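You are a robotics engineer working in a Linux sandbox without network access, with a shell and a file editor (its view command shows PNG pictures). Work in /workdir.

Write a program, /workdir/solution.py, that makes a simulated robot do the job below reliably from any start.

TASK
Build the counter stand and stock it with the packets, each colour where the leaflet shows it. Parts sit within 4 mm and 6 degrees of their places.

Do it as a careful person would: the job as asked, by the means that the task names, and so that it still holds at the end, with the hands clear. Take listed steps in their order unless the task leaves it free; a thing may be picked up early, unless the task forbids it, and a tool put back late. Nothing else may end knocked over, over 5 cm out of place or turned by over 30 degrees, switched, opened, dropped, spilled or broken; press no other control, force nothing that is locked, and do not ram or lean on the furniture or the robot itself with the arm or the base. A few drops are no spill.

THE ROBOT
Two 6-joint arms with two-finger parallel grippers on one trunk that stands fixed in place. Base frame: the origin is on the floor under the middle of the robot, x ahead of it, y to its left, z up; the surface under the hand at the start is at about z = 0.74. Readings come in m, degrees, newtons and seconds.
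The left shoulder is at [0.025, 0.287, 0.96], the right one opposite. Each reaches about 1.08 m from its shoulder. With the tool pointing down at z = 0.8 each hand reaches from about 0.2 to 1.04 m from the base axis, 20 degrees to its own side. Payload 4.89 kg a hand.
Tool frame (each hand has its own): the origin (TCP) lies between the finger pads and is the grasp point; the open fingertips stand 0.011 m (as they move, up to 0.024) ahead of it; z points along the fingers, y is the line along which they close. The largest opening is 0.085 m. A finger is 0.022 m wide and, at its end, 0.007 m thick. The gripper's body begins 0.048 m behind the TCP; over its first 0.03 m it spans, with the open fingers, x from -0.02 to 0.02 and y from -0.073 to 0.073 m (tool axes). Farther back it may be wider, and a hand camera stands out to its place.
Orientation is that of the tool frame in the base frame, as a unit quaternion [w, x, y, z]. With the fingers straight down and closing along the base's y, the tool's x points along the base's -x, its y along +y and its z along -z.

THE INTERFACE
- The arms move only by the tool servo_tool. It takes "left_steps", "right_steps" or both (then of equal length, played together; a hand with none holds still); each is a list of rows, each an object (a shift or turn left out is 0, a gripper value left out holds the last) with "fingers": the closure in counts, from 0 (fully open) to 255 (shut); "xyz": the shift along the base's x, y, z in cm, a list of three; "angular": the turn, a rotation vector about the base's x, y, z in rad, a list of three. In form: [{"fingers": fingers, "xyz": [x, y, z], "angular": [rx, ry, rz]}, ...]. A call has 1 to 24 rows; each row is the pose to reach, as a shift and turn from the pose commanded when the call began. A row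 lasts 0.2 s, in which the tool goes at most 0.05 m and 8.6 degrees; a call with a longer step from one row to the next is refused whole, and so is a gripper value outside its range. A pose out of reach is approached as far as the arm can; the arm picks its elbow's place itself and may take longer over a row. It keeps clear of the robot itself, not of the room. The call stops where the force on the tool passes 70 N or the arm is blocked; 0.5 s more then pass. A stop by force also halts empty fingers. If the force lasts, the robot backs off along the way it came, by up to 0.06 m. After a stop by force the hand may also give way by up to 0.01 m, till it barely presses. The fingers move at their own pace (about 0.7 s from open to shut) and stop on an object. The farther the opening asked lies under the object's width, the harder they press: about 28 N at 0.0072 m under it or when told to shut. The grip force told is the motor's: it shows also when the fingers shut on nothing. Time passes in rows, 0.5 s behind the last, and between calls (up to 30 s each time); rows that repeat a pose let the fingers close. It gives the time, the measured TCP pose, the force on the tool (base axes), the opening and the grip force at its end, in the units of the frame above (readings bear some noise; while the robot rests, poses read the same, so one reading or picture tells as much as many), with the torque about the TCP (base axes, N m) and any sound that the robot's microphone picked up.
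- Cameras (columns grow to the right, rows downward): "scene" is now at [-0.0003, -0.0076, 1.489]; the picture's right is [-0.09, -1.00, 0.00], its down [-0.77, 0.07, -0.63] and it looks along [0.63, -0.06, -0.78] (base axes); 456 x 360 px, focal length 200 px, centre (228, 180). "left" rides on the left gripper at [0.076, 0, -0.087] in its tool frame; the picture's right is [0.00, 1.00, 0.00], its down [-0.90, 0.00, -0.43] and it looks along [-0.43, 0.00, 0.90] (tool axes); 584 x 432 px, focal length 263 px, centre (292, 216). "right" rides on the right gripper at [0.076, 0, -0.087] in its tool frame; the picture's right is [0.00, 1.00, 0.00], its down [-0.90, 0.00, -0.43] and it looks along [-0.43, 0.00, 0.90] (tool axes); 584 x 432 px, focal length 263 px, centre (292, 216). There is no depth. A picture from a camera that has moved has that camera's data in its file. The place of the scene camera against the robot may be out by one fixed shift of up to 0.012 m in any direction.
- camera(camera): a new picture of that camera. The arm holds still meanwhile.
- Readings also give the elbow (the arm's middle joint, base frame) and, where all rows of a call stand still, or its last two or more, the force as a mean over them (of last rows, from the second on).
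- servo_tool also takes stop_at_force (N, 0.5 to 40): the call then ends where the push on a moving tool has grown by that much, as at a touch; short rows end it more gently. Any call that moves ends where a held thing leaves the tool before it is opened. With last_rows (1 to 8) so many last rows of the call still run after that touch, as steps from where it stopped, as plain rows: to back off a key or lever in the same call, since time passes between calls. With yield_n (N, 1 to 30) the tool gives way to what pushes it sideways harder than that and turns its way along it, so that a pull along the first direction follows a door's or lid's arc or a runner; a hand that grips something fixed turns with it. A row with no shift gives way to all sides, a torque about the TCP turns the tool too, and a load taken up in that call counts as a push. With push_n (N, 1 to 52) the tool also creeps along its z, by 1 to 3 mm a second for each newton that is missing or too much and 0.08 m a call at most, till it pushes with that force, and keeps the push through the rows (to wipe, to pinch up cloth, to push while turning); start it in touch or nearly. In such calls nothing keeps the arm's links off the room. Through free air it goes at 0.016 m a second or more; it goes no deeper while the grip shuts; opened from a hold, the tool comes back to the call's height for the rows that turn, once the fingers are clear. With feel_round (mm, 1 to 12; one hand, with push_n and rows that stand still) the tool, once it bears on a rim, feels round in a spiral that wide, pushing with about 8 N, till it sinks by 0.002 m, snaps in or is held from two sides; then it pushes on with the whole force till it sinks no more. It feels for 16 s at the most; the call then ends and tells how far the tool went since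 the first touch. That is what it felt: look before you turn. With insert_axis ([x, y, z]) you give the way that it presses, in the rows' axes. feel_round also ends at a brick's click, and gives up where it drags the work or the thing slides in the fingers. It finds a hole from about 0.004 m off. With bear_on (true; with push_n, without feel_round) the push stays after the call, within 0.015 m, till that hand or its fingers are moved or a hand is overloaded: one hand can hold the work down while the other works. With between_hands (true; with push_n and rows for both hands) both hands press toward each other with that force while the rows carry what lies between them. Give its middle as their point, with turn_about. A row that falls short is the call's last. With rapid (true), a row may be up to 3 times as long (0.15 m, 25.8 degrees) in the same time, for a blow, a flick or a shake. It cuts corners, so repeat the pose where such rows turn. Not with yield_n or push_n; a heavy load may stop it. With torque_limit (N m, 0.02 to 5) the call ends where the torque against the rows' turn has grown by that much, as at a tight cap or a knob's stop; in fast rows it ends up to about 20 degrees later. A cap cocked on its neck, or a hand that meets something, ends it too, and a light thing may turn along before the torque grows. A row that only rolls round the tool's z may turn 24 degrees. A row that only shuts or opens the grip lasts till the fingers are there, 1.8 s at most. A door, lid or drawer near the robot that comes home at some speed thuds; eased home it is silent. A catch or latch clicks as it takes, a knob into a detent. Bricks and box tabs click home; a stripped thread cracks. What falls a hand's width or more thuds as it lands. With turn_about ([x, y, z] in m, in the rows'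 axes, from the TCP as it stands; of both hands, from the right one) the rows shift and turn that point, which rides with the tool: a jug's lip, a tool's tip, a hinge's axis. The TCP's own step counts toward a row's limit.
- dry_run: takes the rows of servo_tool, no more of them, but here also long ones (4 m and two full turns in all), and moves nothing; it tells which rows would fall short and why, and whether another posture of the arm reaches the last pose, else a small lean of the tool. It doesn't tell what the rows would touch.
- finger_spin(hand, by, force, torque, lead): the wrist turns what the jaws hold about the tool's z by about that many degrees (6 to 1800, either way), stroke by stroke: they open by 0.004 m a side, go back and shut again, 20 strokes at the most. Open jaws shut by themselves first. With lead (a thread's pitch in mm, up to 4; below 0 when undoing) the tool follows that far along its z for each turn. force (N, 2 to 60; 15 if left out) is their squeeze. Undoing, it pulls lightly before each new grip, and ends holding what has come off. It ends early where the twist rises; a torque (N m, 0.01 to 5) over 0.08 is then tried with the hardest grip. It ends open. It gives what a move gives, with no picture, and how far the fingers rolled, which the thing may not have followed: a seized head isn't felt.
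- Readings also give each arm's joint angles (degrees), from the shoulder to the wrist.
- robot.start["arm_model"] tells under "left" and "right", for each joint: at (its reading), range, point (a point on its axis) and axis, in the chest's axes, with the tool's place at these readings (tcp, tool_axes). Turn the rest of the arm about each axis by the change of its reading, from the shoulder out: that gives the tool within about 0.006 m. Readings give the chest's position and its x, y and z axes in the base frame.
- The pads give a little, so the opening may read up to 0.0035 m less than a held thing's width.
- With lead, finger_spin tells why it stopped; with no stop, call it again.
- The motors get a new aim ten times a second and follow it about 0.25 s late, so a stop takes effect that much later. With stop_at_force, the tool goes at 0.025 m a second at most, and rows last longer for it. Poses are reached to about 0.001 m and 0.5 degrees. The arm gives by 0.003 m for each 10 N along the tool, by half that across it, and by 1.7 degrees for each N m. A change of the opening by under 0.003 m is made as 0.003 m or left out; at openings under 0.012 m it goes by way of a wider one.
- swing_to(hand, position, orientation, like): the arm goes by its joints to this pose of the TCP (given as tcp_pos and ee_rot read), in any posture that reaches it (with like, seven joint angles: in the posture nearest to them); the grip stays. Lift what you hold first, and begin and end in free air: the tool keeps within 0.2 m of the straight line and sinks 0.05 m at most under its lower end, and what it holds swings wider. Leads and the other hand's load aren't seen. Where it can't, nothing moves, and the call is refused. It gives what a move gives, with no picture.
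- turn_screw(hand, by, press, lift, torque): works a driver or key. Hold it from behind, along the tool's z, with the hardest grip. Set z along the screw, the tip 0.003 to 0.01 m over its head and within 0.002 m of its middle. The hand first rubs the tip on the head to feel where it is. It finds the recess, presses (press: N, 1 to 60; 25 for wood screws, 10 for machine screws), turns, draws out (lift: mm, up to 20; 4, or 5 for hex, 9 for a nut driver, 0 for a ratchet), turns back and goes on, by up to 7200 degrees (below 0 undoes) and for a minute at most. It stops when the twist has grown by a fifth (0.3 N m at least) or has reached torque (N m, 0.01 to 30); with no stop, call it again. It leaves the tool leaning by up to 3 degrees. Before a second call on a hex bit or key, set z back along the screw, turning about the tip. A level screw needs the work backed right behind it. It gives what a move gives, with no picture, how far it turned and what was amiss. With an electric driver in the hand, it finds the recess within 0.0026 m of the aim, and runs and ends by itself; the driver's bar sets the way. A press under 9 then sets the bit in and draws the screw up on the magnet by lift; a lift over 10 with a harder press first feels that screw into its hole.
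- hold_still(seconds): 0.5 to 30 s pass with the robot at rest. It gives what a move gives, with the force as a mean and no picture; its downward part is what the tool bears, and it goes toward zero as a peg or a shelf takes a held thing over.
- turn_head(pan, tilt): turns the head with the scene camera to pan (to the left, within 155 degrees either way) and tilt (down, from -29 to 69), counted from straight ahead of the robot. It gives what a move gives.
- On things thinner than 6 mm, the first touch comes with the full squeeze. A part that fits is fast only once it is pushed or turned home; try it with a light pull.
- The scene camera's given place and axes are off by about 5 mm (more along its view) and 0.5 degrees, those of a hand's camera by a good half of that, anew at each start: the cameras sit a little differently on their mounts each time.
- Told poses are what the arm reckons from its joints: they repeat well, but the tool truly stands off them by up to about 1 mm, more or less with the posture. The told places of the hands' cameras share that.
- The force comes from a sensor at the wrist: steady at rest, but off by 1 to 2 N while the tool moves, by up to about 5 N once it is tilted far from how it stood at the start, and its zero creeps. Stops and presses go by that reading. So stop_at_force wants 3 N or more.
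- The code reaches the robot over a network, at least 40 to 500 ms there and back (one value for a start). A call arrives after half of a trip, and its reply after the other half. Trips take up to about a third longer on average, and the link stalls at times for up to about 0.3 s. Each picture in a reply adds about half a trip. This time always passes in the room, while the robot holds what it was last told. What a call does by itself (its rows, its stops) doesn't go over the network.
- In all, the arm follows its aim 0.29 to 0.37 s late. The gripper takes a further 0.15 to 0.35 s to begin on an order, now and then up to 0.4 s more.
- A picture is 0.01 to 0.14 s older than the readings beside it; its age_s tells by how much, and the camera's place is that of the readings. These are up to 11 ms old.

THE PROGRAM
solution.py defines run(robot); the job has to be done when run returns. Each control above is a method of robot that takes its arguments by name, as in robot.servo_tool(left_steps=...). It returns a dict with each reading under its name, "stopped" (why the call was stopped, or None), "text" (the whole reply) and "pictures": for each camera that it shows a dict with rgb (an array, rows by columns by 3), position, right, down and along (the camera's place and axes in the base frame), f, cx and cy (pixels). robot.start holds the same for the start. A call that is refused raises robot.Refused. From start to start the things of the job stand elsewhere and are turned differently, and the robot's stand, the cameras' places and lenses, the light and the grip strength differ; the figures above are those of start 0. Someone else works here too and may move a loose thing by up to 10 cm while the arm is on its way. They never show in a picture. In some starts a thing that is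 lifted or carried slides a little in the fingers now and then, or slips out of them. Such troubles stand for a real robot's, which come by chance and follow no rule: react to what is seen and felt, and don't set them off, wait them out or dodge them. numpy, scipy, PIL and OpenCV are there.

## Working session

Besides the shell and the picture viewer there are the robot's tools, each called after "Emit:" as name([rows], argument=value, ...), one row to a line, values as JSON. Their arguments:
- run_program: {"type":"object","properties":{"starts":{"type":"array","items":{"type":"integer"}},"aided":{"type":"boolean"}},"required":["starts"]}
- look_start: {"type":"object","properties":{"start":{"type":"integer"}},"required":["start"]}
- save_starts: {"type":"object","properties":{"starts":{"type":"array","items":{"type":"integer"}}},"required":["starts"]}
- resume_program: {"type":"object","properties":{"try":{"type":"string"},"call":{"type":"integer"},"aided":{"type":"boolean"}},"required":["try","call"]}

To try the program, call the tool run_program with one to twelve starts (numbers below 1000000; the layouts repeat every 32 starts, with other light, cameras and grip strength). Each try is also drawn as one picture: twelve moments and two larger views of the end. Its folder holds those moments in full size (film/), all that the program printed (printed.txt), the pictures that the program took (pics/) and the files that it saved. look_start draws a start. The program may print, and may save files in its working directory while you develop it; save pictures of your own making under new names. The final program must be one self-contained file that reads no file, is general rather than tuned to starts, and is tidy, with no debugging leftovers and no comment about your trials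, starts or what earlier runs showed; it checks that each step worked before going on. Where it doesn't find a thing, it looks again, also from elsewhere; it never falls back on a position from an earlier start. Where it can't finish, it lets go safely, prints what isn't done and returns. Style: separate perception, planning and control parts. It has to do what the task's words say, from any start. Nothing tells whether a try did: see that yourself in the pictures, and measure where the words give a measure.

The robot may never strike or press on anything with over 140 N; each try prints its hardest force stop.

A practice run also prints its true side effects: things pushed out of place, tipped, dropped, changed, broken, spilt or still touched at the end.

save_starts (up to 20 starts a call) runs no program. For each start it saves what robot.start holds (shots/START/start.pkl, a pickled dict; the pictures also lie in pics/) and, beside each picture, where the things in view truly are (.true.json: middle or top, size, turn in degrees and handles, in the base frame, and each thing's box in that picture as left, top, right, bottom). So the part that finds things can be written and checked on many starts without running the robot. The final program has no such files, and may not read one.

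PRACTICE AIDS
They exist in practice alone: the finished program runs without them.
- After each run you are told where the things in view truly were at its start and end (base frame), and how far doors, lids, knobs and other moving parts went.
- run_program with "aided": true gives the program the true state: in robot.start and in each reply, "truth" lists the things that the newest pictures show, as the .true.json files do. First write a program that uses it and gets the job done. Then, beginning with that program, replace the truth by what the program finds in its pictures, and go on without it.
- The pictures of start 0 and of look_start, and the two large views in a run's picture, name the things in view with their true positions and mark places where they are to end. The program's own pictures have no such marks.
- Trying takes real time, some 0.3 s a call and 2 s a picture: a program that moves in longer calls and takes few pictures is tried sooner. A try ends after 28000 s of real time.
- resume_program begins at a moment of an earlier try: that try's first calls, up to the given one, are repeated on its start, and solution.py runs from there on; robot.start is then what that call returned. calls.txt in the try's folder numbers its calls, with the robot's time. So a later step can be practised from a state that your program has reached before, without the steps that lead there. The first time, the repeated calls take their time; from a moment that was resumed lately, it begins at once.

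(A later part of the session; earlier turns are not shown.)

```bash
cd /workdir; sed -n 1081,1600p solution.py
```

```text
    return float(yaws[scores.argmax()])


LEAFLET_FACE = turn("y", -90) @ turn("z", -90)
PANEL_PITCH = np.array([0.0232, 0.0266])


def read_panel(view, leaflet):
    """The packet shapes that the leaflet's view from above shows, in rows from the front, or None.

    That view is the one place where a lattice of three by three spots holds three of each colour.
    """
    step = 0.001
    flat, shown = view.flattened(view.image, leaflet.pose @ LEAFLET_FACE @ shift(0, -0.02), (270, 200), step)
    redness = hues(flat)[0]
    spots = (band_mean(redness, 0, 3) - 0.5 * band_mean(redness, 7, 9)) * (band_mean(shown, 0, 9) > 0.97)
    best, rows = 0.15, None
    for scale in np.arange(0.88, 1.13, 0.03):
        offsets = np.round(np.array(list(product((-1, 0, 1), repeat=2)))[:, ::-1] * PANEL_PITCH * scale / step)
        nine = np.stack([np.roll(spots, -offset.astype(int), (0, 1))[32:-32, 32:-32] for offset in offsets], -1)
        ranked = np.sort(nine, axis=-1)
        margins = np.minimum(ranked[..., 3] - ranked[..., 2], ranked[..., 6] - ranked[..., 5])
        if margins.max() > best:
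            best, values = margins.max(), nine.reshape(-1, 9)[margins.argmax()]
            rows = [[PACKETS[rank // 3] for rank in row] for row in values.argsort().argsort().reshape(3, 3)]
    return rows


# =====================================================================================
# Planning, first part: what the arms reach.
# =====================================================================================

@dataclass
class Posture:
    """How much farther the arm could stretch, the wrist's angles, its joints from the elbow out, and their axis."""
    slack: np.ndarray
    roll: np.ndarray
    bend: np.ndarray
    joints: tuple
    across: np.ndarray


class Arm:
    """The elbow-up posture of one arm, in closed form, for a tool pose or a whole array of them."""

    def __init__(self, model, chest):
        points, axes = np.array(model["point"]), np.array(model["axis"])
        across = axes[1]
        self.shoulder = np.array(chest) + points[0]
        self.offset = (points[6] - points[0]) @ across
        self.upper, self.fore = (np.linalg.norm(np.cross(points[j] - points[i], across))
                                 for i, j in ((1, 3), (3, 4)))
        self.wrist = abs((points[6] - points[5]) @ axes[5])
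        self.hand = abs((np.array(model["tcp"]) - points[5]) @ axes[6])

    def posture(self, tools):
        closing, along = tools[..., :3, 1], tools[..., :3, 2]
        centre = tools[..., :3, 3] - self.hand * along
        x, y = np.moveaxis((centre - self.shoulder)[..., :2], -1, 0)
        heading = np.arctan2(y, x) - np.arcsin(self.offset / np.maximum(np.hypot(x, y), abs(self.offset)))
        across = np.stack([-np.sin(heading), np.cos(heading), 0 * heading], -1)
        knuckle = centre - self.wrist * unit(np.cross(along, across))
        forearm_end = knuckle - self.offset * across
        span = forearm_end - self.shoulder
        length = np.linalg.norm(span, axis=-1, keepdims=True)
        part = np.clip((length ** 2 + self.upper ** 2 - self.fore ** 2) / (2 * length), 0, self.upper)
        elbow = (self.shoulder + part * unit(span)
                 + np.sqrt(self.upper ** 2 - part ** 2) * unit(np.cross(span, across)))
        roll = np.degrees(np.arctan2(dot(np.cross(across, closing), along), dot(across, closing)))
        return Posture(self.upper + self.fore - length[..., 0], roll, np.degrees(np.arcsin(dot(along, across))),
                       (elbow, forearm_end, knuckle, centre), across)

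    def strain(self, tools, slack=0.012):
        """How awkward the poses are; infinite where they are out of reach."""
        posture = self.posture(tools)
        roll, out = np.abs(posture.roll), np.linalg.norm((posture.joints[3] - self.shoulder)[..., :2], axis=-1)
        crossing = -np.sign(self.shoulder[1]) * tools[..., 1, 3]
        reached = (posture.slack > slack) & (posture.slack < 0.645) & (out > 0.26)
        excess = np.maximum([0.07 - posture.slack, posture.slack - 0.58, crossing - 0.25, (roll - 100) / 1500], 0)
        return np.where(reached & (roll < 168) & (np.abs(posture.bend) < 62), 600 * excess.sum(0), np.inf)

    def reaches(self, tools, slack=0.012):
        return bool(np.isfinite(self.strain(np.asarray(tools), slack)).all())

    def line(self, start, end, shares):
        """Poses along a straight way, turning the way round that the wrist allows."""
        spin = Rotation.from_matrix(end[:3, :3] @ start[:3, :3].T).as_rotvec()

        def along(steps):
            poses = twist(np.outer(steps, np.r_[0, 0, 0, spin])) @ start
            poses[:, :3, 3] = start[:3, 3] + np.outer(steps, end[:3, 3] - start[:3, 3])
            return poses

        if np.linalg.norm(spin) > 0.2 and np.abs(np.diff(self.posture(along(np.linspace(0, 1, 9))).roll)).max() > 180:
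            spin = spin - 2 * np.pi * unit(spin)
        return along(shares(np.linalg.norm(end[:3, 3] - start[:3, 3]), np.degrees(np.linalg.norm(spin))))

    def spheres(self, tool, opening):
        """Rows of x, y, z and radius that fill the gripper and the arm, down to half the upper arm."""
        posture = self.posture(tool)
        (elbow, end, knuckle, centre), inward = posture.joints, self.offset * posture.across
        links = [(*(elbow + share * (end - elbow)), 0.052) for share in (0.2, 0.4, 0.6, 0.8)]
        links += [(*point, 0.06) for point in (end, (end + knuckle) / 2, knuckle, (knuckle + centre) / 2, centre)]
        links += [(*(elbow + share * inward), 0.07) for share in (0, 0.65, 1.3)]
        links += [(*(elbow + inward + share * (self.shoulder - elbow)), 0.06) for share in (0.2, 0.4)]
        gripper = gripper_spheres(opening)
        return np.concatenate([np.c_[apply(tool, gripper[:, :3]), gripper[:, 3]], links])


# =====================================================================================
# Planning, second part: free space, routes, viewpoints and grips.
# =====================================================================================

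class Space:
    """Boxes and spheres to keep clear of."""

    def __init__(self, bodies, tools=None, spheres=()):
        self.bodies, self.tools = list(bodies), tools
        self.spheres = np.reshape(spheres, (-1, 4))
        frames = [inverse(body.pose_with(tools) @ shift(*corners.mean(0)))
                  for body in bodies for corners in body.shape.blocks]
        self.turns = np.array([frame[:3, :3] for frame in frames]).reshape(-1, 3).T
        self.shifts = np.array([frame[:3, 3] for frame in frames])
        self.halves = np.concatenate([np.diff(body.shape.blocks, axis=1)[:, 0] / 2 for body in bodies])

    def clearance(self, spheres):
        """The least gap that the spheres leave; to the other arm, 15 mm of it don't count."""
        local = (spheres[:, :3] @ self.turns).reshape(len(spheres), -1, 3) + self.shifts
        beyond = np.abs(local) - self.halves
        distances = np.linalg.norm(np.maximum(beyond, 0), axis=2) + np.minimum(beyond.max(2), 0)
        between = cdist(spheres[:, :3], self.spheres[:, :3]) - self.spheres[:, 3] - 0.015
        return float((np.c_[distances, between] - spheres[:, 3:]).min())

    def room_for(self, points):
        return self.clearance(np.c_[points, np.zeros(len(points))])

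    def in_sight(self, points, eye):
        """The share of the points that nothing hides from the eye."""
        rays = unit(eye - points)
        offsets = self.spheres[None, :, :3] - points[:, None, :]
        ahead = np.clip((offsets * rays[:, None, :]).sum(2), 0, np.linalg.norm(eye - points, axis=1)[:, None])
        behind_arm = np.linalg.norm(offsets - ahead[..., None] * rays[:, None, :], axis=2) < self.spheres[:, 3]
        return 1 - (behind_arm.any(1) | hidden(points, eye, self.bodies, self.tools)).mean()


@dataclass
class Mover:
    """An arm, with the opening of its gripper and the body that it holds."""
    arm: Arm
    opening: float
    load: Body = None

    def spheres(self, tool):
        """The room that it takes up, with some more under the load, which may slide in the fingers."""
        spheres = self.arm.spheres(tool, self.opening)
        if self.load is None:
            return spheres
        skin = apply(tool @ self.load.pose, self.load.shape.skin)
        return np.concatenate([spheres, np.pad(np.r_[skin, skin - 0.015 * UP], ((0, 0), (0, 1)))])

    def passes(self, space, poses, margin):
        """Whether the straight ways between the poses are within reach and clear by the margin.

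        Only right over their ends may they come as close to things as the ends do.
        """
        def shares(distance, angle):
            count = int(max(distance / 0.02, angle / 8)) + 1
            return np.arange(1, count + 1) / count

        def clear(tool):
            eased = [room + 0.3 * (np.linalg.norm((tool - end)[:2, 3]) + 0.002 * gap(tool, end)[1])
                     for end, room in ends]
            return space.clearance(self.spheres(tool)) > min(margin, *eased)

        ends = [(end, space.clearance(self.spheres(end)) - 0.002) for end in (poses[0], poses[-1])]
        tools = [tool for start, end in zip(poses, poses[1:]) for tool in self.arm.line(start, end, shares)]
        return self.arm.reaches(tools, 0.006) and all(map(clear, tools[len(tools) // 2::3] + tools))

    def route(self, space, start, goal):
        """Poses that lead to the goal by the lowest clear way, or None."""
        def raised(tool, height, back):
            toward = unit((self.arm.shoulder - tool[:3, 3]) * [1, 1, 0])
            return moved(tool, *(back * toward + max(height - tool[2, 3], 0) * UP))

        heights = np.arange(min(start[2, 3], goal[2, 3]) + 0.025, 1.17, 0.025)
        options = sorted(product(heights, (0, 0.06, 0.14), (0, 0.06, 0.14)), key=sum)
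        for margin in (0.035, 0.018, 0.006)[self.load is None:]:
            if self.passes(space, [start, goal], margin):
                return [goal]
            for height, first, second in options:
                poses = [start, raised(start, height, first), raised(goal, height, second), goal]
                if self.arm.reaches(poses[1:], 0.006) and self.passes(space, poses, margin):
                    return [pose for before, pose in zip(poses, poses[1:]) if max(gap(before, pose)) > 1e-4]
        return None


def sighting(target, distance, heading, slant):
    """The tool pose whose camera sees the target, clear of the fingers, along a ray slanted off the vertical."""
    tool = turn("z", heading) @ turn("y", 17 - slant) @ DOWN
    ray = (turn("z", heading) @ turn("y", -slant))[:3, :3] @ -UP
    tool[:3, 3] = np.asarray(target) - distance * ray - tool[:3, :3] @ MOUNT[:3, 3]
    return tool


def viewpoints(mover, space, points, distance, heading, slant, period=360):
    """Clear tool poses from which the points are seen, those most like the wished one first."""
    target, options = points.mean(0), []
    for turned, slanted, scale in product(range(-165, 181, 15), (0, -10, 10, -20, 20, -30), (1, 1.25, 0.8)):
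        cost = abs(wrap(turned - heading, period)) + 1.5 * abs(slanted) + 60 * abs(scale - 1) + 0.05 * abs(turned)
        options.append((cost, turned, slant + slanted, distance * scale))
    put_off = []
    for _, turned, slanted, away in sorted(options)[:260]:
        tool = sighting(target, away, turned, slanted)
        if slanted < 70 and mover.arm.reaches(tool) and space.clearance(mover.spheres(tool)) > 0.02:
            if space.in_sight(points, (tool @ MOUNT)[:3, 3]) > 0.7:
                yield tool
            else:
                put_off.append(tool)
    yield from put_off


@dataclass(eq=False)
class Grasp:
    """The tool's pose in a thing's frame, the thing's width there and the opening to come and go with."""
    tool: np.ndarray
    width: float
    opening: float
    cost: float


def pinch(point, heading, tilt, width, opening, cost, beyond=19):
    """A grasp from above, tilted about the closing axis, with the fingertips so far beyond a point (mm)."""
    tool = shift(*np.array(point) * MM) @ turn("z", heading) @ turn("y", -tilt) @ DOWN
    tool = tool @ shift(z=beyond * MM - tip_of(width * MM))
    return Grasp(tool, width * MM, opening * MM, cost + abs(tilt) * (1.0 if tilt > 0 else 1.5))


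def edge_pinch(point, lying, heading, tilt, width, opening, cost):
    """A grasp from above of a thing that lies turned so, with the fingertips' lowest corner at a point (mm)."""
    grasp = pinch((0, 0, 0), heading, tilt, width, opening, cost + 100, beyond=0)
    grasp.tool = shift(*np.array(point) * MM) @ lying.T @ grasp.tool @ shift(x=-0.011 * np.sign(tilt))
    return grasp


SLANTS = (0, 20, -20, -35, -45, -55)
GRASPS = {
    SIDE: [pinch((x, 0, z), heading, tilt, 6, 28, abs(x - 15) + 1.5 * (z - 62))
           for x, z, heading, tilt in product((15, 30), (62, 68, 74), (0, 180), (0, 12, 24, 36, 45, -15, -30))]
    + [edge_pinch((x, -up * (3 - low), z), turn("x", 90 * up), heading + turned, tilt, width, opening, cost + 9 * low)
       for (x, z, turned, width, opening, cost), up, heading, tilt, low in product(
           ((39, 59, 90, 74, 85, 0), (39, 88, 90, 20, 40, 40), (-14, 23, 0, 46, 66, 0), (-63, 28.5, 0, 35, 55, 30),
            (63, 46, 0, 70, 85, 30)), (1, -1), (0, 180), SLANTS, (1.0, 2.2))],
    SHELF: [pinch((0, y, 21.5 + 0.15 * abs(tilt)), heading, tilt, 74, 85, abs(y))
            for y, heading, tilt in product((0, -25, 25), (90, -90), (0, 15, -15))]
    + [pinch((0, y, 26 + 0.18 * abs(tilt)), heading, tilt, 4, 26, 40)
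       for y, heading, tilt in product((-35, 35), (0, 180), (0, 15, 25, -15))],
    POST: [pinch((0, 0, z), heading, tilt, 12, 32, z - 100)
           for z, heading, tilt in product((100, 110), range(0, 360, 30), (0, 15, 30, 42, 54))]
    + [edge_pinch((0, -4.5, z), turn("x", 90), heading, tilt, 12, opening, abs(z - 75) + 36 - opening)
       for z, heading, tilt, opening in product((10, 35, 60, 80, 100), (90, -90), SLANTS, (36, 22))],
    HEADER: [pinch((0, y, 43), heading, tilt, 14, 36, 0.7 * abs(y))
             for y, heading, tilt in product((0, -30, 30, -55, 55), (90, -90), (0, 15, 30, 42, -15, -30, -42))]
    + [edge_pinch(((low - 7) * up, y, 30), turn("y", -90 * up), heading, tilt, 60, 60 + room,
                  abs(y) + 9 * (low - 1.5) + 4 * (20 - room))
       for y, up, heading, tilt, low, room in product(range(-96, 97, 24), (1, -1), (90, -90), SLANTS, (1.5, 6),
                                                      (20, 9))],
}
PACKET_GRASPS = [pinch(apply(turn("z", heading), (x, 0, z + 0.1 * abs(tilt))), heading, tilt, width, width + room,
                       2 * abs(x) + 30 * (width - 58) + 10 * (z - 3.5) + 4 * (12 - room), beyond=0)
                 for (heading, width), tilt, x, z, room in product(((0, 58), (180, 58), (90, 60), (-90, 60)),
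                                                                   (0, 12, 25, -12), (0, 9, -9), (3.5, 5.5), (12, 6))]
GRASPS |= dict.fromkeys(PACKETS, PACKET_GRASPS)


def touches(body):
    """Grasps in which the shut fingertips only touch the top of the body."""
    pose = body.lying
    skin = apply(pose, body.shape.skin)
    near = np.linalg.norm((skin - body.centre)[:, :2], axis=1) < 0.016
    top = apply(inverse(pose), (*body.centre[:2], skin[near, 2].max()))
    return [edge_pinch(top / MM, moved(pose, *-pose[:3, 3]), heading, tilt, 0, 0, 0)
            for heading, tilt in product(range(0, 360, 45), (0, 15, -15, 30))]


def slides(body, spaces, earlier):
    """Poses to which the body can be drawn along without running into anything in these spaces.

    The earlier ways, each a start and a step, are not taken again.
    """
    def clear(step):
        swept = np.concatenate([skin + step * k / 8 for k in range(1, 9)])
        return all(space.room_for(swept) > least for space, least in limits)

    def new(step):
        return not any(np.linalg.norm(body.centre - start) < 0.012 and unit(step) @ unit(way) > 0.85
                       for start, way in earlier)

    skin = apply(body.lying, body.shape.skin)
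    skin = skin[skin[:, 2] > np.percentile(skin[:, 2], 25)]
    limits = [(space, min(space.room_for(skin), 0.002) - 0.001) for space in spaces]
    steps = [distance * turn("z", 22.5 * k)[:3, 0] for distance in (0.02, 0.04, 0.07) for k in range(16)]
    return [moved(body.lying, *step) for step in steps if new(step) and clear(step)]


@dataclass
class Move:
    """How one arm takes a body and in which of the offered poses it leaves it."""
    arm: Arm
    body: Body
    grasp: Grasp
    seat: np.ndarray


def way_out(tools):
    """The shift by which open fingers rise by a unit along their pads."""
    closing = tools[..., :3, 1]
    return (UP - closing * closing[..., 2:]) / np.maximum(1 - closing[..., 2:] ** 2, 0.1)


def backed_off(tools, rise):
    result = np.array(tools)
    result[..., :3, 3] += rise * way_out(tools)
    return result


def headroom(skin, tool, opening):
    """How far the open fingers must rise to stand clear above these points."""
    spheres = gripper_spheres(opening)
    lowest = (apply(tool, spheres[:, :3])[:, 2] - spheres[:, 3]).min()
    return max(skin[:, 2].max() + 0.02 - lowest, 0.02)


def moves(spaces, body, grasps, seats, margin, failed):
    """The ways of bringing the body to one of the seats that are within reach and clear by the margin, best first.

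    Each arm has its space, with everything but the body itself. A part that stands upright goes to the first seat
    unless that is much harder. Ways like those that have failed with the body are put off.
    """
    arms, poses = list(spaces), np.array([body.lying, *seats])
    tools = poses[:, None] @ np.array([grasp.tool for grasp in grasps]).reshape(-1, 4, 4)
    awkward = np.array([arm.strain(tools) + 0.2 * arm.strain(backed_off(tools, 0.06)) for arm in arms])
    awkward[:, (tools[..., 2, 2] > -0.3) | (np.abs(tools[..., 2, 1]) > 0.7)] = np.inf
    turned = np.arccos(np.clip(((tools[:1] * tools[1:])[..., :3, :3].sum((2, 3)) - 1) / 2, -1, 1))
    costs = awkward[:, :1] + awkward[:, 1:] + 0.1 * np.degrees(turned) + [grasp.cost for grasp in grasps]
    costs[:, 1:] += 40 * (body.shape not in PACKETS and lean_of(body.pose) < 10)
    for move in (move for move in failed if move.body is body):
        costs[arms.index(move.arm)] += [25 + 45 * (gap(move.grasp.tool, grasp.tool)[1] < 10) for grasp in grasps]

    @cache
    def room(a, p, g):
        arm, tool, grasp = arms[a], tools[p, g], grasps[g]
        rise = headroom(apply(poses[p], body.shape.skin), tool, grasp.opening)
        stages = [(0, grasp.width)] + [(share * rise, grasp.opening) for share in (0, 0.3, 0.6, 1)]
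        if not arm.reaches(backed_off(tool, rise)):
            return -np.inf
        return min(spaces[arm].clearance(arm.spheres(backed_off(tool, height), opening)) for height, opening in stages)

    for a, s, g in np.argwhere(np.isfinite(costs))[np.argsort(costs[np.isfinite(costs)], kind="stable")]:
        if room(a, 0, g) > margin and room(a, s + 1, g) > margin:
            yield Move(arms[a], body, grasps[g], seats[s])


# =====================================================================================
# Control, first part: the hands.
# =====================================================================================

class Setback(Exception):
    """A step did not work out."""


class OutOfReach(Setback):
    """An arm did not get to where it was sent."""


class Misjudged(Setback):
    """A grip has shown that a thing lies otherwise than it looked."""


def counts_for(opening):
    return int(np.clip(round(255 * (1 - opening / 0.085)), 0, 255))


class Hand:
    """One arm with its gripper and camera."""

    def __init__(self, robot, name, readings):
        self.robot, self.name, self.readings = robot, name, readings
        self.side = 1 if name == "left" else -1
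        self.arm = Arm(readings["arm_model"][name], readings["chest position"])
        self.camera = Camera(name)
        self.aim = self.pose
        self.load, self.least_width = None, None

    @property
    def pose(self):
        w, x, y, z = self.readings[self.name + "_ee_rot"]
        pose = shift(*self.readings[self.name + "_tcp_pos"])
        pose[:3, :3] = Rotation.from_quat([x, y, z, w]).as_matrix()
        return pose

    @property
    def opening(self):
        return self.readings[self.name + "_width"]

    def play(self, poses, fingers=None, **options):
        """Runs one row for each pose; tells why the call stopped, or None."""
        rows = []
        for pose in poses:
            spin = Rotation.from_matrix(pose[:3, :3] @ self.aim[:3, :3].T).as_rotvec()
            rows.append({"xyz": (100 * (pose[:3, 3] - self.aim[:3, 3])).tolist(), "angular": spin.tolist()})
            if fingers is not None:
                rows[-1]["fingers"] = fingers
        try:
            reply = self.robot.servo_tool(**{self.name + "_steps": rows}, **options)
        except self.robot.Refused as refusal:
            raise Setback(f"the {self.name} hand refused a move: {refusal}") from refusal
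        self.readings.update(reply)
        distance, angle = gap(self.pose, poses[-1])
        short = "out of reach" in reply["text"] or distance > 0.02 or angle > 5
        self.aim = self.pose if reply["stopped"] or short or "push_n" in options else poses[-1]
        if self.load is not None and self.opening < self.least_width:
            body = self.give_up()
            body.lost = True
            raise Setback(f"the {body.shape.name} slipped out of the {self.name} hand")
        if short and not reply["stopped"] and distance > 0.003:
            raise OutOfReach(f"the {self.name} hand fell short by {distance / MM:.0f} mm")
        return reply["stopped"]

    def take_up(self, body, least_width):
        """Counts the body as held for as long as the fingers stay that far apart."""
        body.pose, body.holder = inverse(self.aim) @ body.pose, self.name
        self.load, self.least_width = body, least_width

    def give_up(self):
        body, self.load = self.load, None
        body.free({self.name: self.pose})
        return body

    def way(self, targets, pace):
        """Row poses through the targets, easing out of and into each."""
        def shares(distance, angle):
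            count = max(1, int(np.ceil(1.25 * max(distance / pace, angle / 8.0))))
            steps = np.arange(1, count + 1) / count
            return steps - 0.22 * np.sin(2 * np.pi * steps) / (2 * np.pi)

        starts = [self.aim] + list(targets[:-1])
        return [pose for start, end in zip(starts, targets) for pose in self.arm.line(start, end, shares)]

    def go(self, *targets, pace=0.045, fingers=None):
        """Moves through free air, and makes sure that the hand arrives."""
        poses = self.way(targets, pace) + [targets[-1]]
        for part in np.array_split(np.array(poses), int(np.ceil(len(poses) / 22))):
            stopped = self.play(part, fingers)
            if stopped:
                raise Setback(f"the {self.name} hand {stopped}")
        distance, angle = gap(self.pose, targets[-1])
        if distance > 0.004 or angle > 2:
            self.aim = self.pose
            raise OutOfReach(f"the {self.name} hand fell short by {distance / MM:.0f} mm")
        self.aim = self.aim @ twist(0.4 * untwist(inverse(self.aim) @ self.pose))

    def feel_through(self, goal, heights, force, way=UP):
        """Moves the tool through these heights over the goal; tells whether it met that force."""
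        poses = np.array([moved(goal, *height * way) for height in heights])
        return any(self.play(part, stop_at_force=force) for part in np.array_split(poses, (len(poses) + 23) // 24))

    def set_opening(self, opening):
        self.play([self.aim], counts_for(opening))


# =====================================================================================
# Control, second part: both hands among the things on the table.
# =====================================================================================

OPEN = 0.085


class Scene:
    """What is known of the things on the table."""

    def __init__(self):
        self.corner = self.base = self.leaflet = self.packet_tray = None
        self.fixtures, self.cloths, self.loose, self.mounted = [], [], [], {}

    @property
    def area(self):
        return np.array([self.corner + 0.03, self.corner + TABLE_SIZE - 0.03])

    @property
    def holders(self):
        return [body for body in self.fixtures if body.shape in HOLDERS.values()]

    def things(self, *but):
        return [body for body in (self.base, *self.mounted.values(), *self.loose)
                if body is not None and not body.lost and body not in but]

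    def bodies(self, *but):
        return self.things(*but) + [body for body in self.fixtures if body not in but]

    def stand(self):
        """The base and what is mounted on it, with how far each may be from where it was last seen."""
        play = {SIDE: sigmas(0.3, 0.3, 0.2, 0.7, 0.1, 0.2), SHELF: sigmas(0.4, 0.4, 0.3, 0.1, 0.2, 0.2),
                POST: sigmas(0.3, 0.3, 0.3, 0.7, 0.7), HEADER: sigmas(1, 1, 0.3, 0.1, 0.7, 0.4)}
        return {self.base: sigmas(2, 2, 1, 0.15, 0.15, 0.5)} | {
            body: play.get(body.shape, sigmas(0.5, 0.5, 0.5)) for body in self.mounted.values()}

    def mount(self, place, body, pose):
        self.loose.remove(body)
        self.mounted[place], body.parent, body.pose = body, self.base, pose

    def unmount(self, place):
        body = self.mounted.pop(place)
        body.free()
        self.loose.append(body)
        return body

    def target(self, place, seat):
        """Where on the base the part is to sit, given how the parts that carry it truly stand."""
        if not place.supports:
            return seat
```

```bash
cd /workdir; sed -n 1601,2060p solution.py
```

```text
        pins = [np.array([place.pose[0, 3], support.pose[1, 3], place.pose[2, 3] + place.depth])
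                for support in place.supports]
        poses = [self.mounted[support].pose for support in place.supports]
        right, left = (apply(pose @ inverse(support.seat_like(pose)), pin)
                       for support, pose, pin in zip(place.supports, poses, pins))
        offset = (right + left - sum(pins)) / 2
        return moved(seat, *offset[:2]) @ turn("z", np.degrees(np.arctan2(right[0] - left[0], left[1] - right[1])))

    def sits(self, place):
        """Whether the last fit showed the thing in its place."""
        body = self.mounted[place]
        return place.holds(body.pose) and body.matched > 0.5

    def astray(self, place):
        """Whether the last fit showed that the thing is no longer in its place."""
        body = self.mounted[place]
        if any(place in other.supports for other in self.mounted):
            return False
        return body.seen > 60 and (body.matched < 0.25 or body.matched > 0.6 and not place.holds(body.pose))

    def on_stand(self, body):
        """Whether a loose body lies over the base."""
        skin = apply(inverse(self.base.pose) @ body.pose, body.shape.skin)
        return (np.abs(skin[:, :2]) < BASE.bounds[1, :2]).all(1).mean() > 0.2

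    def settle(self, body):
        """Sets a body that lies about level on the table or in a tray exactly so; lifts any other clear of things."""
        up, middle, skin = body.pose[2, :3], body.shape.middle, body.shape.skin
        level = body.pose @ shift(*middle) @ twist(np.r_[0, 0, 0, np.cross(np.round(up), up)]) @ shift(*-middle)
        in_tray = any((np.abs(apply(inverse(tray.pose), body.centre)) < tray.shape.bounds[1])[:2].all()
                      for tray in self.fixtures if tray.shape in (PARTS_TRAY, PACKET_TRAY))
        rise = (TRAY_FLOOR if in_tray else TABLE) - apply(level, skin)[:, 2].min()
        if np.abs(up).max() > np.cos(np.radians(3)) and abs(rise) < 0.004:
            body.pose = moved(level, z=rise)
        else:
            space, poses = Space(self.bodies(body, self.leaflet)), [moved(body.pose, z=z * MM) for z in range(10)]
            body.pose = next((pose for pose in poses if space.room_for(apply(pose, skin)) > -MM / 2), body.pose)

    def obstacles(self, body):
        """What stands on the table besides the body."""
        return Space([other for other in self.bodies(body) if other.shape is not ROOM], {})

    def free_spots(self, body):
        """Three spots of table top for the body: the roomiest, and with room enough the nearest to the base's front."""
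        others, front = self.obstacles(body), apply(self.base.pose, (-0.25, 0, 0))[:2]
        radius = np.linalg.norm(body.shape.bounds[1] - body.shape.middle) + 0.03

        def drawback(spot):
            room = min(others.room_for([[*spot, TABLE + 0.005]]), spot[0] - self.corner[0])
            return 10 * max(radius - room, 0) + np.linalg.norm(spot - front)

        taken = []
        for spot in sorted(lattice(self.corner + (0.1, 0.25), self.corner + TABLE_SIZE - 0.2, 0.02), key=drawback):
            if len(taken) < 3 and all(np.linalg.norm(spot - other) > 0.15 for other in taken):
                taken.append(spot)
        return taken

    def resting_places(self, body):
        """Poses in which the body could rest on free table top."""
        others = self.obstacles(body)
        poses = [upright(*spot, TABLE, yaw) @ rest
                 for spot, rest, yaw in product(self.free_spots(body), RESTS[body.shape], range(0, 360, 45))]
        return [pose for pose in poses if others.room_for(apply(pose, body.shape.skin)) > 0.02]


class Crew:
    """Moves the hands without touching anything, and looks with them."""

    def __init__(self, robot, scene):
        self.robot, self.scene = robot, scene
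        readings = dict(robot.start)
        self.hands = [Hand(robot, name, readings) for name in ("left", "right")]

    def other(self, hand):
        return self.hands[hand is self.hands[0]]

    def hand_of(self, arm):
        return next(hand for hand in self.hands if hand.arm is arm)

    def nearest(self, point):
        """The empty hand whose shoulder is nearest to the point."""
        return min((hand for hand in self.hands if hand.load is None),
                   key=lambda hand: np.linalg.norm(hand.arm.shoulder - point))

    @property
    def tools(self):
        return {hand.name: hand.pose for hand in self.hands}

    def space(self, hand, coming=()):
        """What the hand has to keep clear of: things, and the other arm as it is and in its coming poses."""
        other = self.other(hand)
        arm = [other.arm.spheres(pose, other.opening) for pose in (other.pose, *coming)]
        return Space(self.scene.bodies(hand.load), self.tools, arm)

    def spaces_among(self, bodies):
        """For each arm, what it has to keep clear of: these bodies, and the other arm even when that is parked."""
        return {hand.arm: Space(bodies, spheres=other.arm.spheres(self.parking(other)[0], OPEN))
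                for hand, other in zip(self.hands, self.hands[::-1])}

    def try_travel(self, hand, goal, opening=None):
        """Brings the hand to the goal, with this opening if one is given; tells whether it could."""
        mover, space = Mover(hand.arm, hand.opening if opening is None else opening, hand.load), self.space(hand)
        route = space.clearance(mover.spheres(goal)) > 0.002 and mover.route(space, hand.aim, goal)
        if not route:
            return False
        try:
            hand.go(*route, fingers=None if opening is None else counts_for(opening))
        except OutOfReach:
            return False
        return True

    def travel(self, hand, goal, opening=None):
        """Brings the hand to the goal, sending the other one aside if it is in the way."""
        if self.try_travel(hand, goal, opening):
            return
        self.park(self.other(hand))
        if not self.try_travel(hand, goal, opening):
            self.park(hand)
            if not self.try_travel(hand, goal, opening):
                raise Setback(f"no clear way for the {hand.name} hand")

    def parking(self, hand):
        """Poses out at the hand's own side; with a load, no farther than the table goes."""
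        right, left = self.scene.corner[1] + np.array([0.24, TABLE_SIZE[1] - 0.2])
        y = max(-0.52, right) if hand.side < 0 else 0.56 if hand.load is None else left
        return [shift(x, y, z) @ DOWN for x, z in ((0.44, 1.04), (0.5, 1.1))]

    def park(self, hand):
        for tool in self.parking(hand):
            if self.try_travel(hand, tool):
                return

    def withdraw(self, hand):
        """Lifts the hand until it and its load are clear of things."""
        mover, space = Mover(hand.arm, hand.opening, hand.load), Space(self.scene.bodies(hand.load), self.tools)
        tools = [moved(hand.aim, z=z) for z in np.arange(0, 0.13, 0.01)]
        tools = tools[:1] + [tool for tool in tools[1:] if hand.arm.reaches(tool, 0.004)]
        goal = next((tool for tool in tools if space.clearance(mover.spheres(tool)) > 0.006), tools[-1])
        if goal is not tools[0]:
            hand.go(goal, pace=0.012)

    def look(self, hand):
        other = self.other(hand)
        picture = self.robot.camera(camera=hand.name)["pictures"][hand.name]
        return View(hand.camera, picture, self.tools, hand.opening, other.arm.spheres(other.pose, other.opening))

    def face(self, hand, points, distance, heading, slant, period=360, coming=(), earlier=()):
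        """Brings the empty hand's camera to see the points about as wished, and not as the earlier views did.

        Tells whether it could.
        """
        def new(tool):
            rays = unit(np.array([(tool @ MOUNT)[:3, 3], *(view.pose[:3, 3] for view in earlier)]) - points.mean(0))
            return (rays[1:] @ rays[0] < np.cos(np.radians(18))).all()

        options = viewpoints(Mover(hand.arm, OPEN), self.space(hand, coming), points, distance, heading, slant, period)
        return any(self.try_travel(hand, tool, OPEN) for tool in islice(filter(new, options), 5))

    def inspect(self, points, distance, wishes, hand=None):
        """Pictures of the points, one for each wished heading and slant, with the other hand aside."""
        hand, views = hand or self.nearest(points.mean(0)), []
        other = self.other(hand)
        if np.linalg.norm((other.pose[:3, 3] - points.mean(0))[:2]) < distance + 0.2:
            self.park(other)
        for heading, slant in wishes:
            if self.face(hand, points, distance, heading, slant, earlier=views):
                views.append(self.look(hand))
        return views


# =====================================================================================
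# The job, first part: getting to know the table, and looking for things again.
# =====================================================================================

LOOKOUTS = [(1, 0.37, 1.02), (-1, 0.48, 0.52), (-1, 0.35, 0.33), (-1, 0.2, 0.34), (1, 0.48, 0.82)]
MORE_LOOKOUTS = [(1, 0.22, 0.9), (1, 0.25, 0.66), (1, 0.5, 1.08), (-1, 0.5, 0.3), (-1, 0.3, 0.6)]


class Survey:
    """Finds the table and the things on it, learns how the hands' cameras sit, and reads the leaflet."""

    def __init__(self, crew):
        self.crew, self.scene = crew, crew.scene
        self.views, self.close_ups, self.spare = [], [], []

    def carry_out(self):
        self.scene.corner = self.table_corner()
        try:
            self.take_stock(LOOKOUTS, MORE_LOOKOUTS)
        except Setback as setback:
            print(f"Looking again: {setback}")
            self.take_stock(LOOKOUTS + MORE_LOOKOUTS, ())

    def take_stock(self, lookouts, spare):
        """Finds all things afresh, from these lookouts and, if need be, from the spare ones."""
        scene, room = self.scene, [Body(ROOM, shift(*self.scene.corner, TABLE)), Body(TRUNK, shift())]
        scene.base, scene.loose, scene.fixtures = None, [], room + [Body(UNKNOWN, room[0].pose)]
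        for hand in self.crew.hands:
            hand.camera.error = np.eye(4)
        self.views, self.spare = self.look_out(lookouts), list(spare)
        scene.base, = self.find(BASE, 1, TABLE)
        self.calibrate()
        for shape, count in ((SHELF, 2), (SIDE, 2), (HEADER, 1), (POST, 2)):
            scene.loose += sorted(self.find(shape, count, TRAY_FLOOR), key=lambda body: body.pose[1, 3])
        for _ in range(2):
            self.furnish(room)
            fit({body: sigmas(2, 2, 0.3, 0.05, 0.05, 1.5) for body in scene.loose}, self.views, scene.bodies())
        self.furnish(room)
        scene.cloths = find_cloths(self.views, scene.area)
        for shape in PACKETS:
            found = self.find(shape, 3, TRAY_FLOOR)
            scene.loose += found + [Body(shape, scene.packet_tray.pose, lost=True) for _ in range(3 - len(found))]

    def furnish(self, room):
        """Stands the parts upright, and sets their holders, their trays and the leaflet around them.

        The round posts are taken to be turned as the sides are, which share their tray.
        """
        scene = self.scene
        side, header = (next(body for body in scene.loose if body.shape is shape) for shape in (SIDE, HEADER))
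        for body in scene.loose:
            x, y = (side if body.shape is POST else body).pose[:2, 0]
            yaw = 45 + wrap(np.degrees(np.arctan2(y, x)) - 45, body.shape.period or 360)
            body.pose = upright(*body.centre[:2], TRAY_FLOOR, yaw)
        side, header = (moved(body.pose, z=TABLE - TRAY_FLOOR) for body in (side, header))
        scene.packet_tray = Body(PACKET_TRAY, header @ shift(-0.13))
        scene.leaflet = Body(LEAFLET, shift(*header[:3, 3]) @ shift(0.035, -0.04) @ turn("y", 26))
        scene.fixtures = room + [scene.packet_tray, scene.leaflet, Body(PARTS_TRAY, side @ shift(0.058, -0.082))]
        scene.fixtures += [Body(HOLDERS[body.shape], body.pose) for body in scene.loose if body.shape in HOLDERS]

    def table_corner(self):
        robot, camera = self.crew.robot, Camera("scene")
        corner = find_table(View(camera, robot.start["pictures"]["scene"]))
        for tilt in (55, 45):
            if corner is None:
                robot.turn_head(pan=0, tilt=tilt)
                corner = find_table(View(camera, robot.camera(camera="scene")["pictures"]["scene"]))
        if corner is None:
            raise Setback("the table was not found")
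        return corner

    def look_out(self, lookouts):
        """Pictures from high above the table, each by the hand of a side at a place from the table's corner."""
        views, corner = [], self.scene.corner
        for side, x, y in lookouts:
            hand = self.crew.hands[side < 0]
            if hand.load is None:
                self.crew.travel(hand, shift(min(corner[0] + x, 0.72), corner[1] + y, 1.07) @ DOWN, OPEN)
                views.append(self.crew.look(hand))
        return views

    def find(self, shape, count, floor):
        """That many bodies that stand on the floor, with more pictures if need be. Packets may be left for later."""
        scene = self.scene
        while True:
            if shape in PACKETS:
                covers = [body for body in scene.things() if body.shape not in PACKETS] + [scene.leaflet]
                found = find_packets(shape, self.views, [floor], scene.area, covers=covers)[:count]
            else:
                guesses = upright_guesses(shape, self.views, floor, scene.area, 4 + 3 * count)
                found = find_parts(shape, guesses, sigmas(5, 5, 2, 1, 1, 4), self.views, count, scene.things())
            if len(found) == count or shape in PACKETS and not self.spare:
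                return found
            if not self.spare:
                raise Setback(f"a {shape.name} was not found")
            self.views += self.look_out([self.spare.pop(0)])

    def calibrate(self):
        """Fits the cameras' errors to pictures of the base, which stands level on the table."""
        base = self.scene.base
        fit_widely(base, sigmas(5, 5, 1, 0.3, 0.3, 2), self.views, (), sway=ROUGH)
        base.pose = upright(*base.pose[:2, 3], TABLE, yaw_of(base.pose))
        for hand in self.crew.hands:
            wishes = [(hand.side * heading, slant) for heading, slant in ((45, 10), (-35, 45), (-110, 20))]
            self.views += self.crew.inspect(base.centre[None], 0.32, wishes, hand)
        fit({base: sigmas(5, 5, 0.7, 0.1, 0.1, 1)}, self.views, reaches=(8, 6, 5, 4, 3, 3, 2),
            cameras=[hand.camera for hand in self.crew.hands])
        if base.matched < 0.7:
            raise Setback("the pictures of the base don't agree")

    def read_leaflet(self):
        """The places of the packets."""
        leaflet = self.scene.leaflet
        panel = apply(leaflet.pose @ LEAFLET_FACE, lattice(np.array([0.12, 0.03, 0.004]), [0.19, 0.1, 0.004], 0.04))
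        for distance, *wish in ((0.28, -15, 40), (0.24, -35, 45), (0.34, 0, 50), (0.28, -30, 25)):
            for view in self.crew.inspect(panel, distance, [wish]):
                rows = read_panel(view, leaflet)
                if rows is not None:
                    return pockets(rows)
        raise Setback("the leaflet could not be read")

    def examine(self, body):
        """Measures from close by how the body lies; tells whether it is there, and else counts it as lost."""
        body.lost = False
        body.lost = not (self.examine_packet(body) if body.shape in PACKETS else self.examine_part(body))
        return not body.lost

    def examine_part(self, body):
        skin, others = apply(body.pose, body.shape.skin), self.scene.bodies(body)
        heading, apart = (broad_side(skin), 20) if body.shape.tint is CRIMSON else (0, 40)
        fallen = lean_of(body.pose) > 10
        wishes = [(heading + apart, 38), (heading - apart, 38)] + [(heading, 0)] * fallen
        views = self.close_ups = self.crew.inspect(skin[::len(skin) // 20], 0.26, wishes)
        fit_widely(body, sigmas(4, 4, 3, 1.5, 1.5, 1.5), views, others)
        if body.matched < 0.5:
            return False
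        if fallen:
            body.pose = right_way_round(body, sigmas(4, 4, 4, 1, 1, 1), views, others).pose
        if fallen and body.shape is POST:
            body.pose = by_its_ends(body, views, self.scene.things(body) + self.scene.holders)
            fit({body: sigmas(3, 3, 1, 2, 2)}, views, others)
            body.pose = body.pose @ turn("z", np.degrees(np.arctan2(-body.pose[2, 0], body.pose[2, 1])))
        self.scene.settle(body)
        fit({body: play_at_rest(body)}, views, others)
        return True

    def examine_packet(self, body):
        views = self.close_ups = self.crew.inspect(body.centre[None], 0.18, [(0, 35), (0, 0)])
        floors = body.centre[2] - FILM_HEIGHT + np.arange(-0.006, 0.007, 0.003)
        found = views and find_packets(body.shape, views, floors, around(body.centre, 0.02), self.scene.things(body))
        if not found:
            return False
        body.pose = found[0].pose @ turn("z", yaw_of(body.pose))
        fit_packet(body, views)
        body.pose = body.pose @ turn("z", film_yaw(body, views))
        self.scene.settle(body)
        return body.matched + found[0].matched > 1.1

    def seek(self, body):
        """Finds a lost body again, around its last place or else all over the table; tells whether it did."""
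        last, spot = body.pose, np.r_[np.clip(body.centre[:2], *self.scene.area), TABLE + 0.04]
        views = self.crew.inspect(spot[None], 0.34, [(70, 35), (0, 35), (-70, 35), (0, 0)])
        area = np.clip(around(spot, 0.27), *self.scene.area)
        for lookouts in ((), LOOKOUTS + MORE_LOOKOUTS):
            views += self.look_out(lookouts)
            for likely in self.identify(body.shape, views, self.scene.area if lookouts else area) if views else ():
                body.pose = likely.pose
                self.scene.settle(body)
                if self.examine(body):
                    return True
            body.pose = last
        return False

    def identify(self, shape, views, area):
        """The likeliest bodies of the shape, other than the known ones, that the views show in the area."""
        scene, known = self.scene, self.scene.things()
        if shape in PACKETS:
            covers = [body for body in known if body.shape.tint is CRIMSON] + [scene.leaflet]
            found = find_packets(shape, views, TABLE + np.arange(0.002, 0.12, 0.006), area, known, covers)[:20]
            for body in found:
                likeness = body.matched
                fit({body: sigmas(3, 3, 4, 15, 15)}, views, scene.bodies(), sway=ROUGH / 3)
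                body.matched = (body.matched + likeness) / 2
            return sorted((body for body in found if body.matched > 0.5), key=lambda body: -body.merit)[:3]
        if shape is BASE:
            top = next((scene.mounted[place] for place in SHELVES[::-1] if place in scene.mounted), scene.base)
            guesses = upright_guesses(top.shape, views, top.lying[2, 3], area, 8)
            poses = [pose @ turn("z", yaw) @ inverse(top.lying) @ scene.base.pose
                     for (_, pose), yaw in product(guesses, (0, 180))]
            return [Body(shape, pose) for pose in poses if gap(pose, scene.base.pose)[1] < 40][:3]
        guesses = tumbled_guesses(shape, views, area, known + scene.holders * (shape is POST) + [scene.leaflet], 10)
        found = find_parts(shape, guesses, sigmas(5, 5, 5, 4, 4, 4), views, 3, known + scene.holders, scene.fixtures)
        if shape is not POST:
            for body in found:
                fit_tumbled(body, views, scene.bodies())
            found.sort(key=lambda body: -body.merit)
        return [body for body in found if all(overlap(body, other) < 0.4 for other in known)]

    def check_stand(self):
        """Looks the stand over from both sides, and fits all of it to what shows."""
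        middle = apply(self.scene.base.pose, [[0.01, 0, 0.07]])
        views = [view for hand in self.crew.hands if hand.load is None
                 for view in self.crew.inspect(middle, 0.3, [(-50 * hand.side, 45), (0, 15)], hand)]
        loosened = {body: 3 * play for body, play in self.scene.stand().items()}
        fit(loosened, views, self.scene.bodies(), sway=ROUGH / 3)


# =====================================================================================
# The job, second part: building the stand.
# =====================================================================================

TRIES_IN_A_ROW, MOST_TRIES = 3, 9
TWO_HANDED = sigmas(1.2, 1.2, 1.2, 0.2, 0.2, 0.2)
FEELING = sorted((0.9 * MM * np.array(spot) for spot in product(range(-2, 3), repeat=2) if np.hypot(*spot) < 2.5),
                 key=np.linalg.norm)


def broad_side(skin):
    """The heading, within a half turn, of a look at the broad side of these points."""
    x, y = np.linalg.svd(skin[:, :2] - skin[:, :2].mean(0), full_matrices=False)[2][1]
    return wrap(np.degrees(np.arctan2(y, x)), 180)


class Builder:
    """Takes a part, lines it up by sight, seats it and checks it; after a setback it tries again."""

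    margins = (0.002, 0.0)

    def __init__(self, crew, survey):
        self.crew, self.scene, self.survey = crew, crew.scene, survey
        self.places, self.tries, self.failed, self.dragged = (), Counter(), [], []
        self.hand, self.body, self.move = crew.hands[0], None, None
        self.origin = self.grip = self.bound_for = self.seat = None

    @property
    def vacant(self):
        return [place for place in self.places if place not in self.scene.mounted]

    def work_through(self, places):
        """Fills the places and ends with empty hands; tells whether all of them are filled."""
        self.places = places
        while self.vacant and self.tries[place := self.next_place()] < MOST_TRIES:
            try:
                self.fill(place)
            except Setback as setback:
                print(f"{place.name}: {setback}")
                self.tries[place] += 1
                self.recover(start_over=self.tries[place] % TRIES_IN_A_ROW == 0)
        self.unload()
        return not self.vacant

    def next_place(self):
        return self.vacant[0]

    def fill(self, place):
        if self.scene.base.lost:
            self.locate(self.scene.base)
        if not self.grip_serves(place):
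            self.unload()
            self.clear_away(place)
            self.fetch(place)
        if self.hand.load is not None:
            self.line_up(lambda: self.scene.base.pose @ self.scene.target(place, self.seat), place.depth)
            self.set_in(self.scene.base.pose @ self.scene.target(place, self.seat), place.depth)
            self.leave(place)

    def recover(self, start_over):
        """Gets the hands clear. After a fall, or to start over, it also sees how the stand has fared."""
        if self.move is not None and not self.move.body.lost:
            self.failed.append(self.move)
        try:
            self.crew.park(self.crew.other(self.hand))
            self.crew.withdraw(self.hand)
            fallen = self.body in self.scene.loose and self.body.lost
            if start_over:
                self.unload()
            if fallen:
                self.survey.seek(self.body)
            if fallen or start_over:
                self.review()
        except Setback as setback:
            print(f"While recovering: {setback}")

    def review(self):
        """Checks the stand, and counts what has left its place as loose again."""
        self.survey.check_stand()
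        for place in list(self.scene.mounted)[::-1]:
            if self.scene.astray(place):
                body = self.scene.unmount(place)
                body.lost = body.matched < 0.6
```

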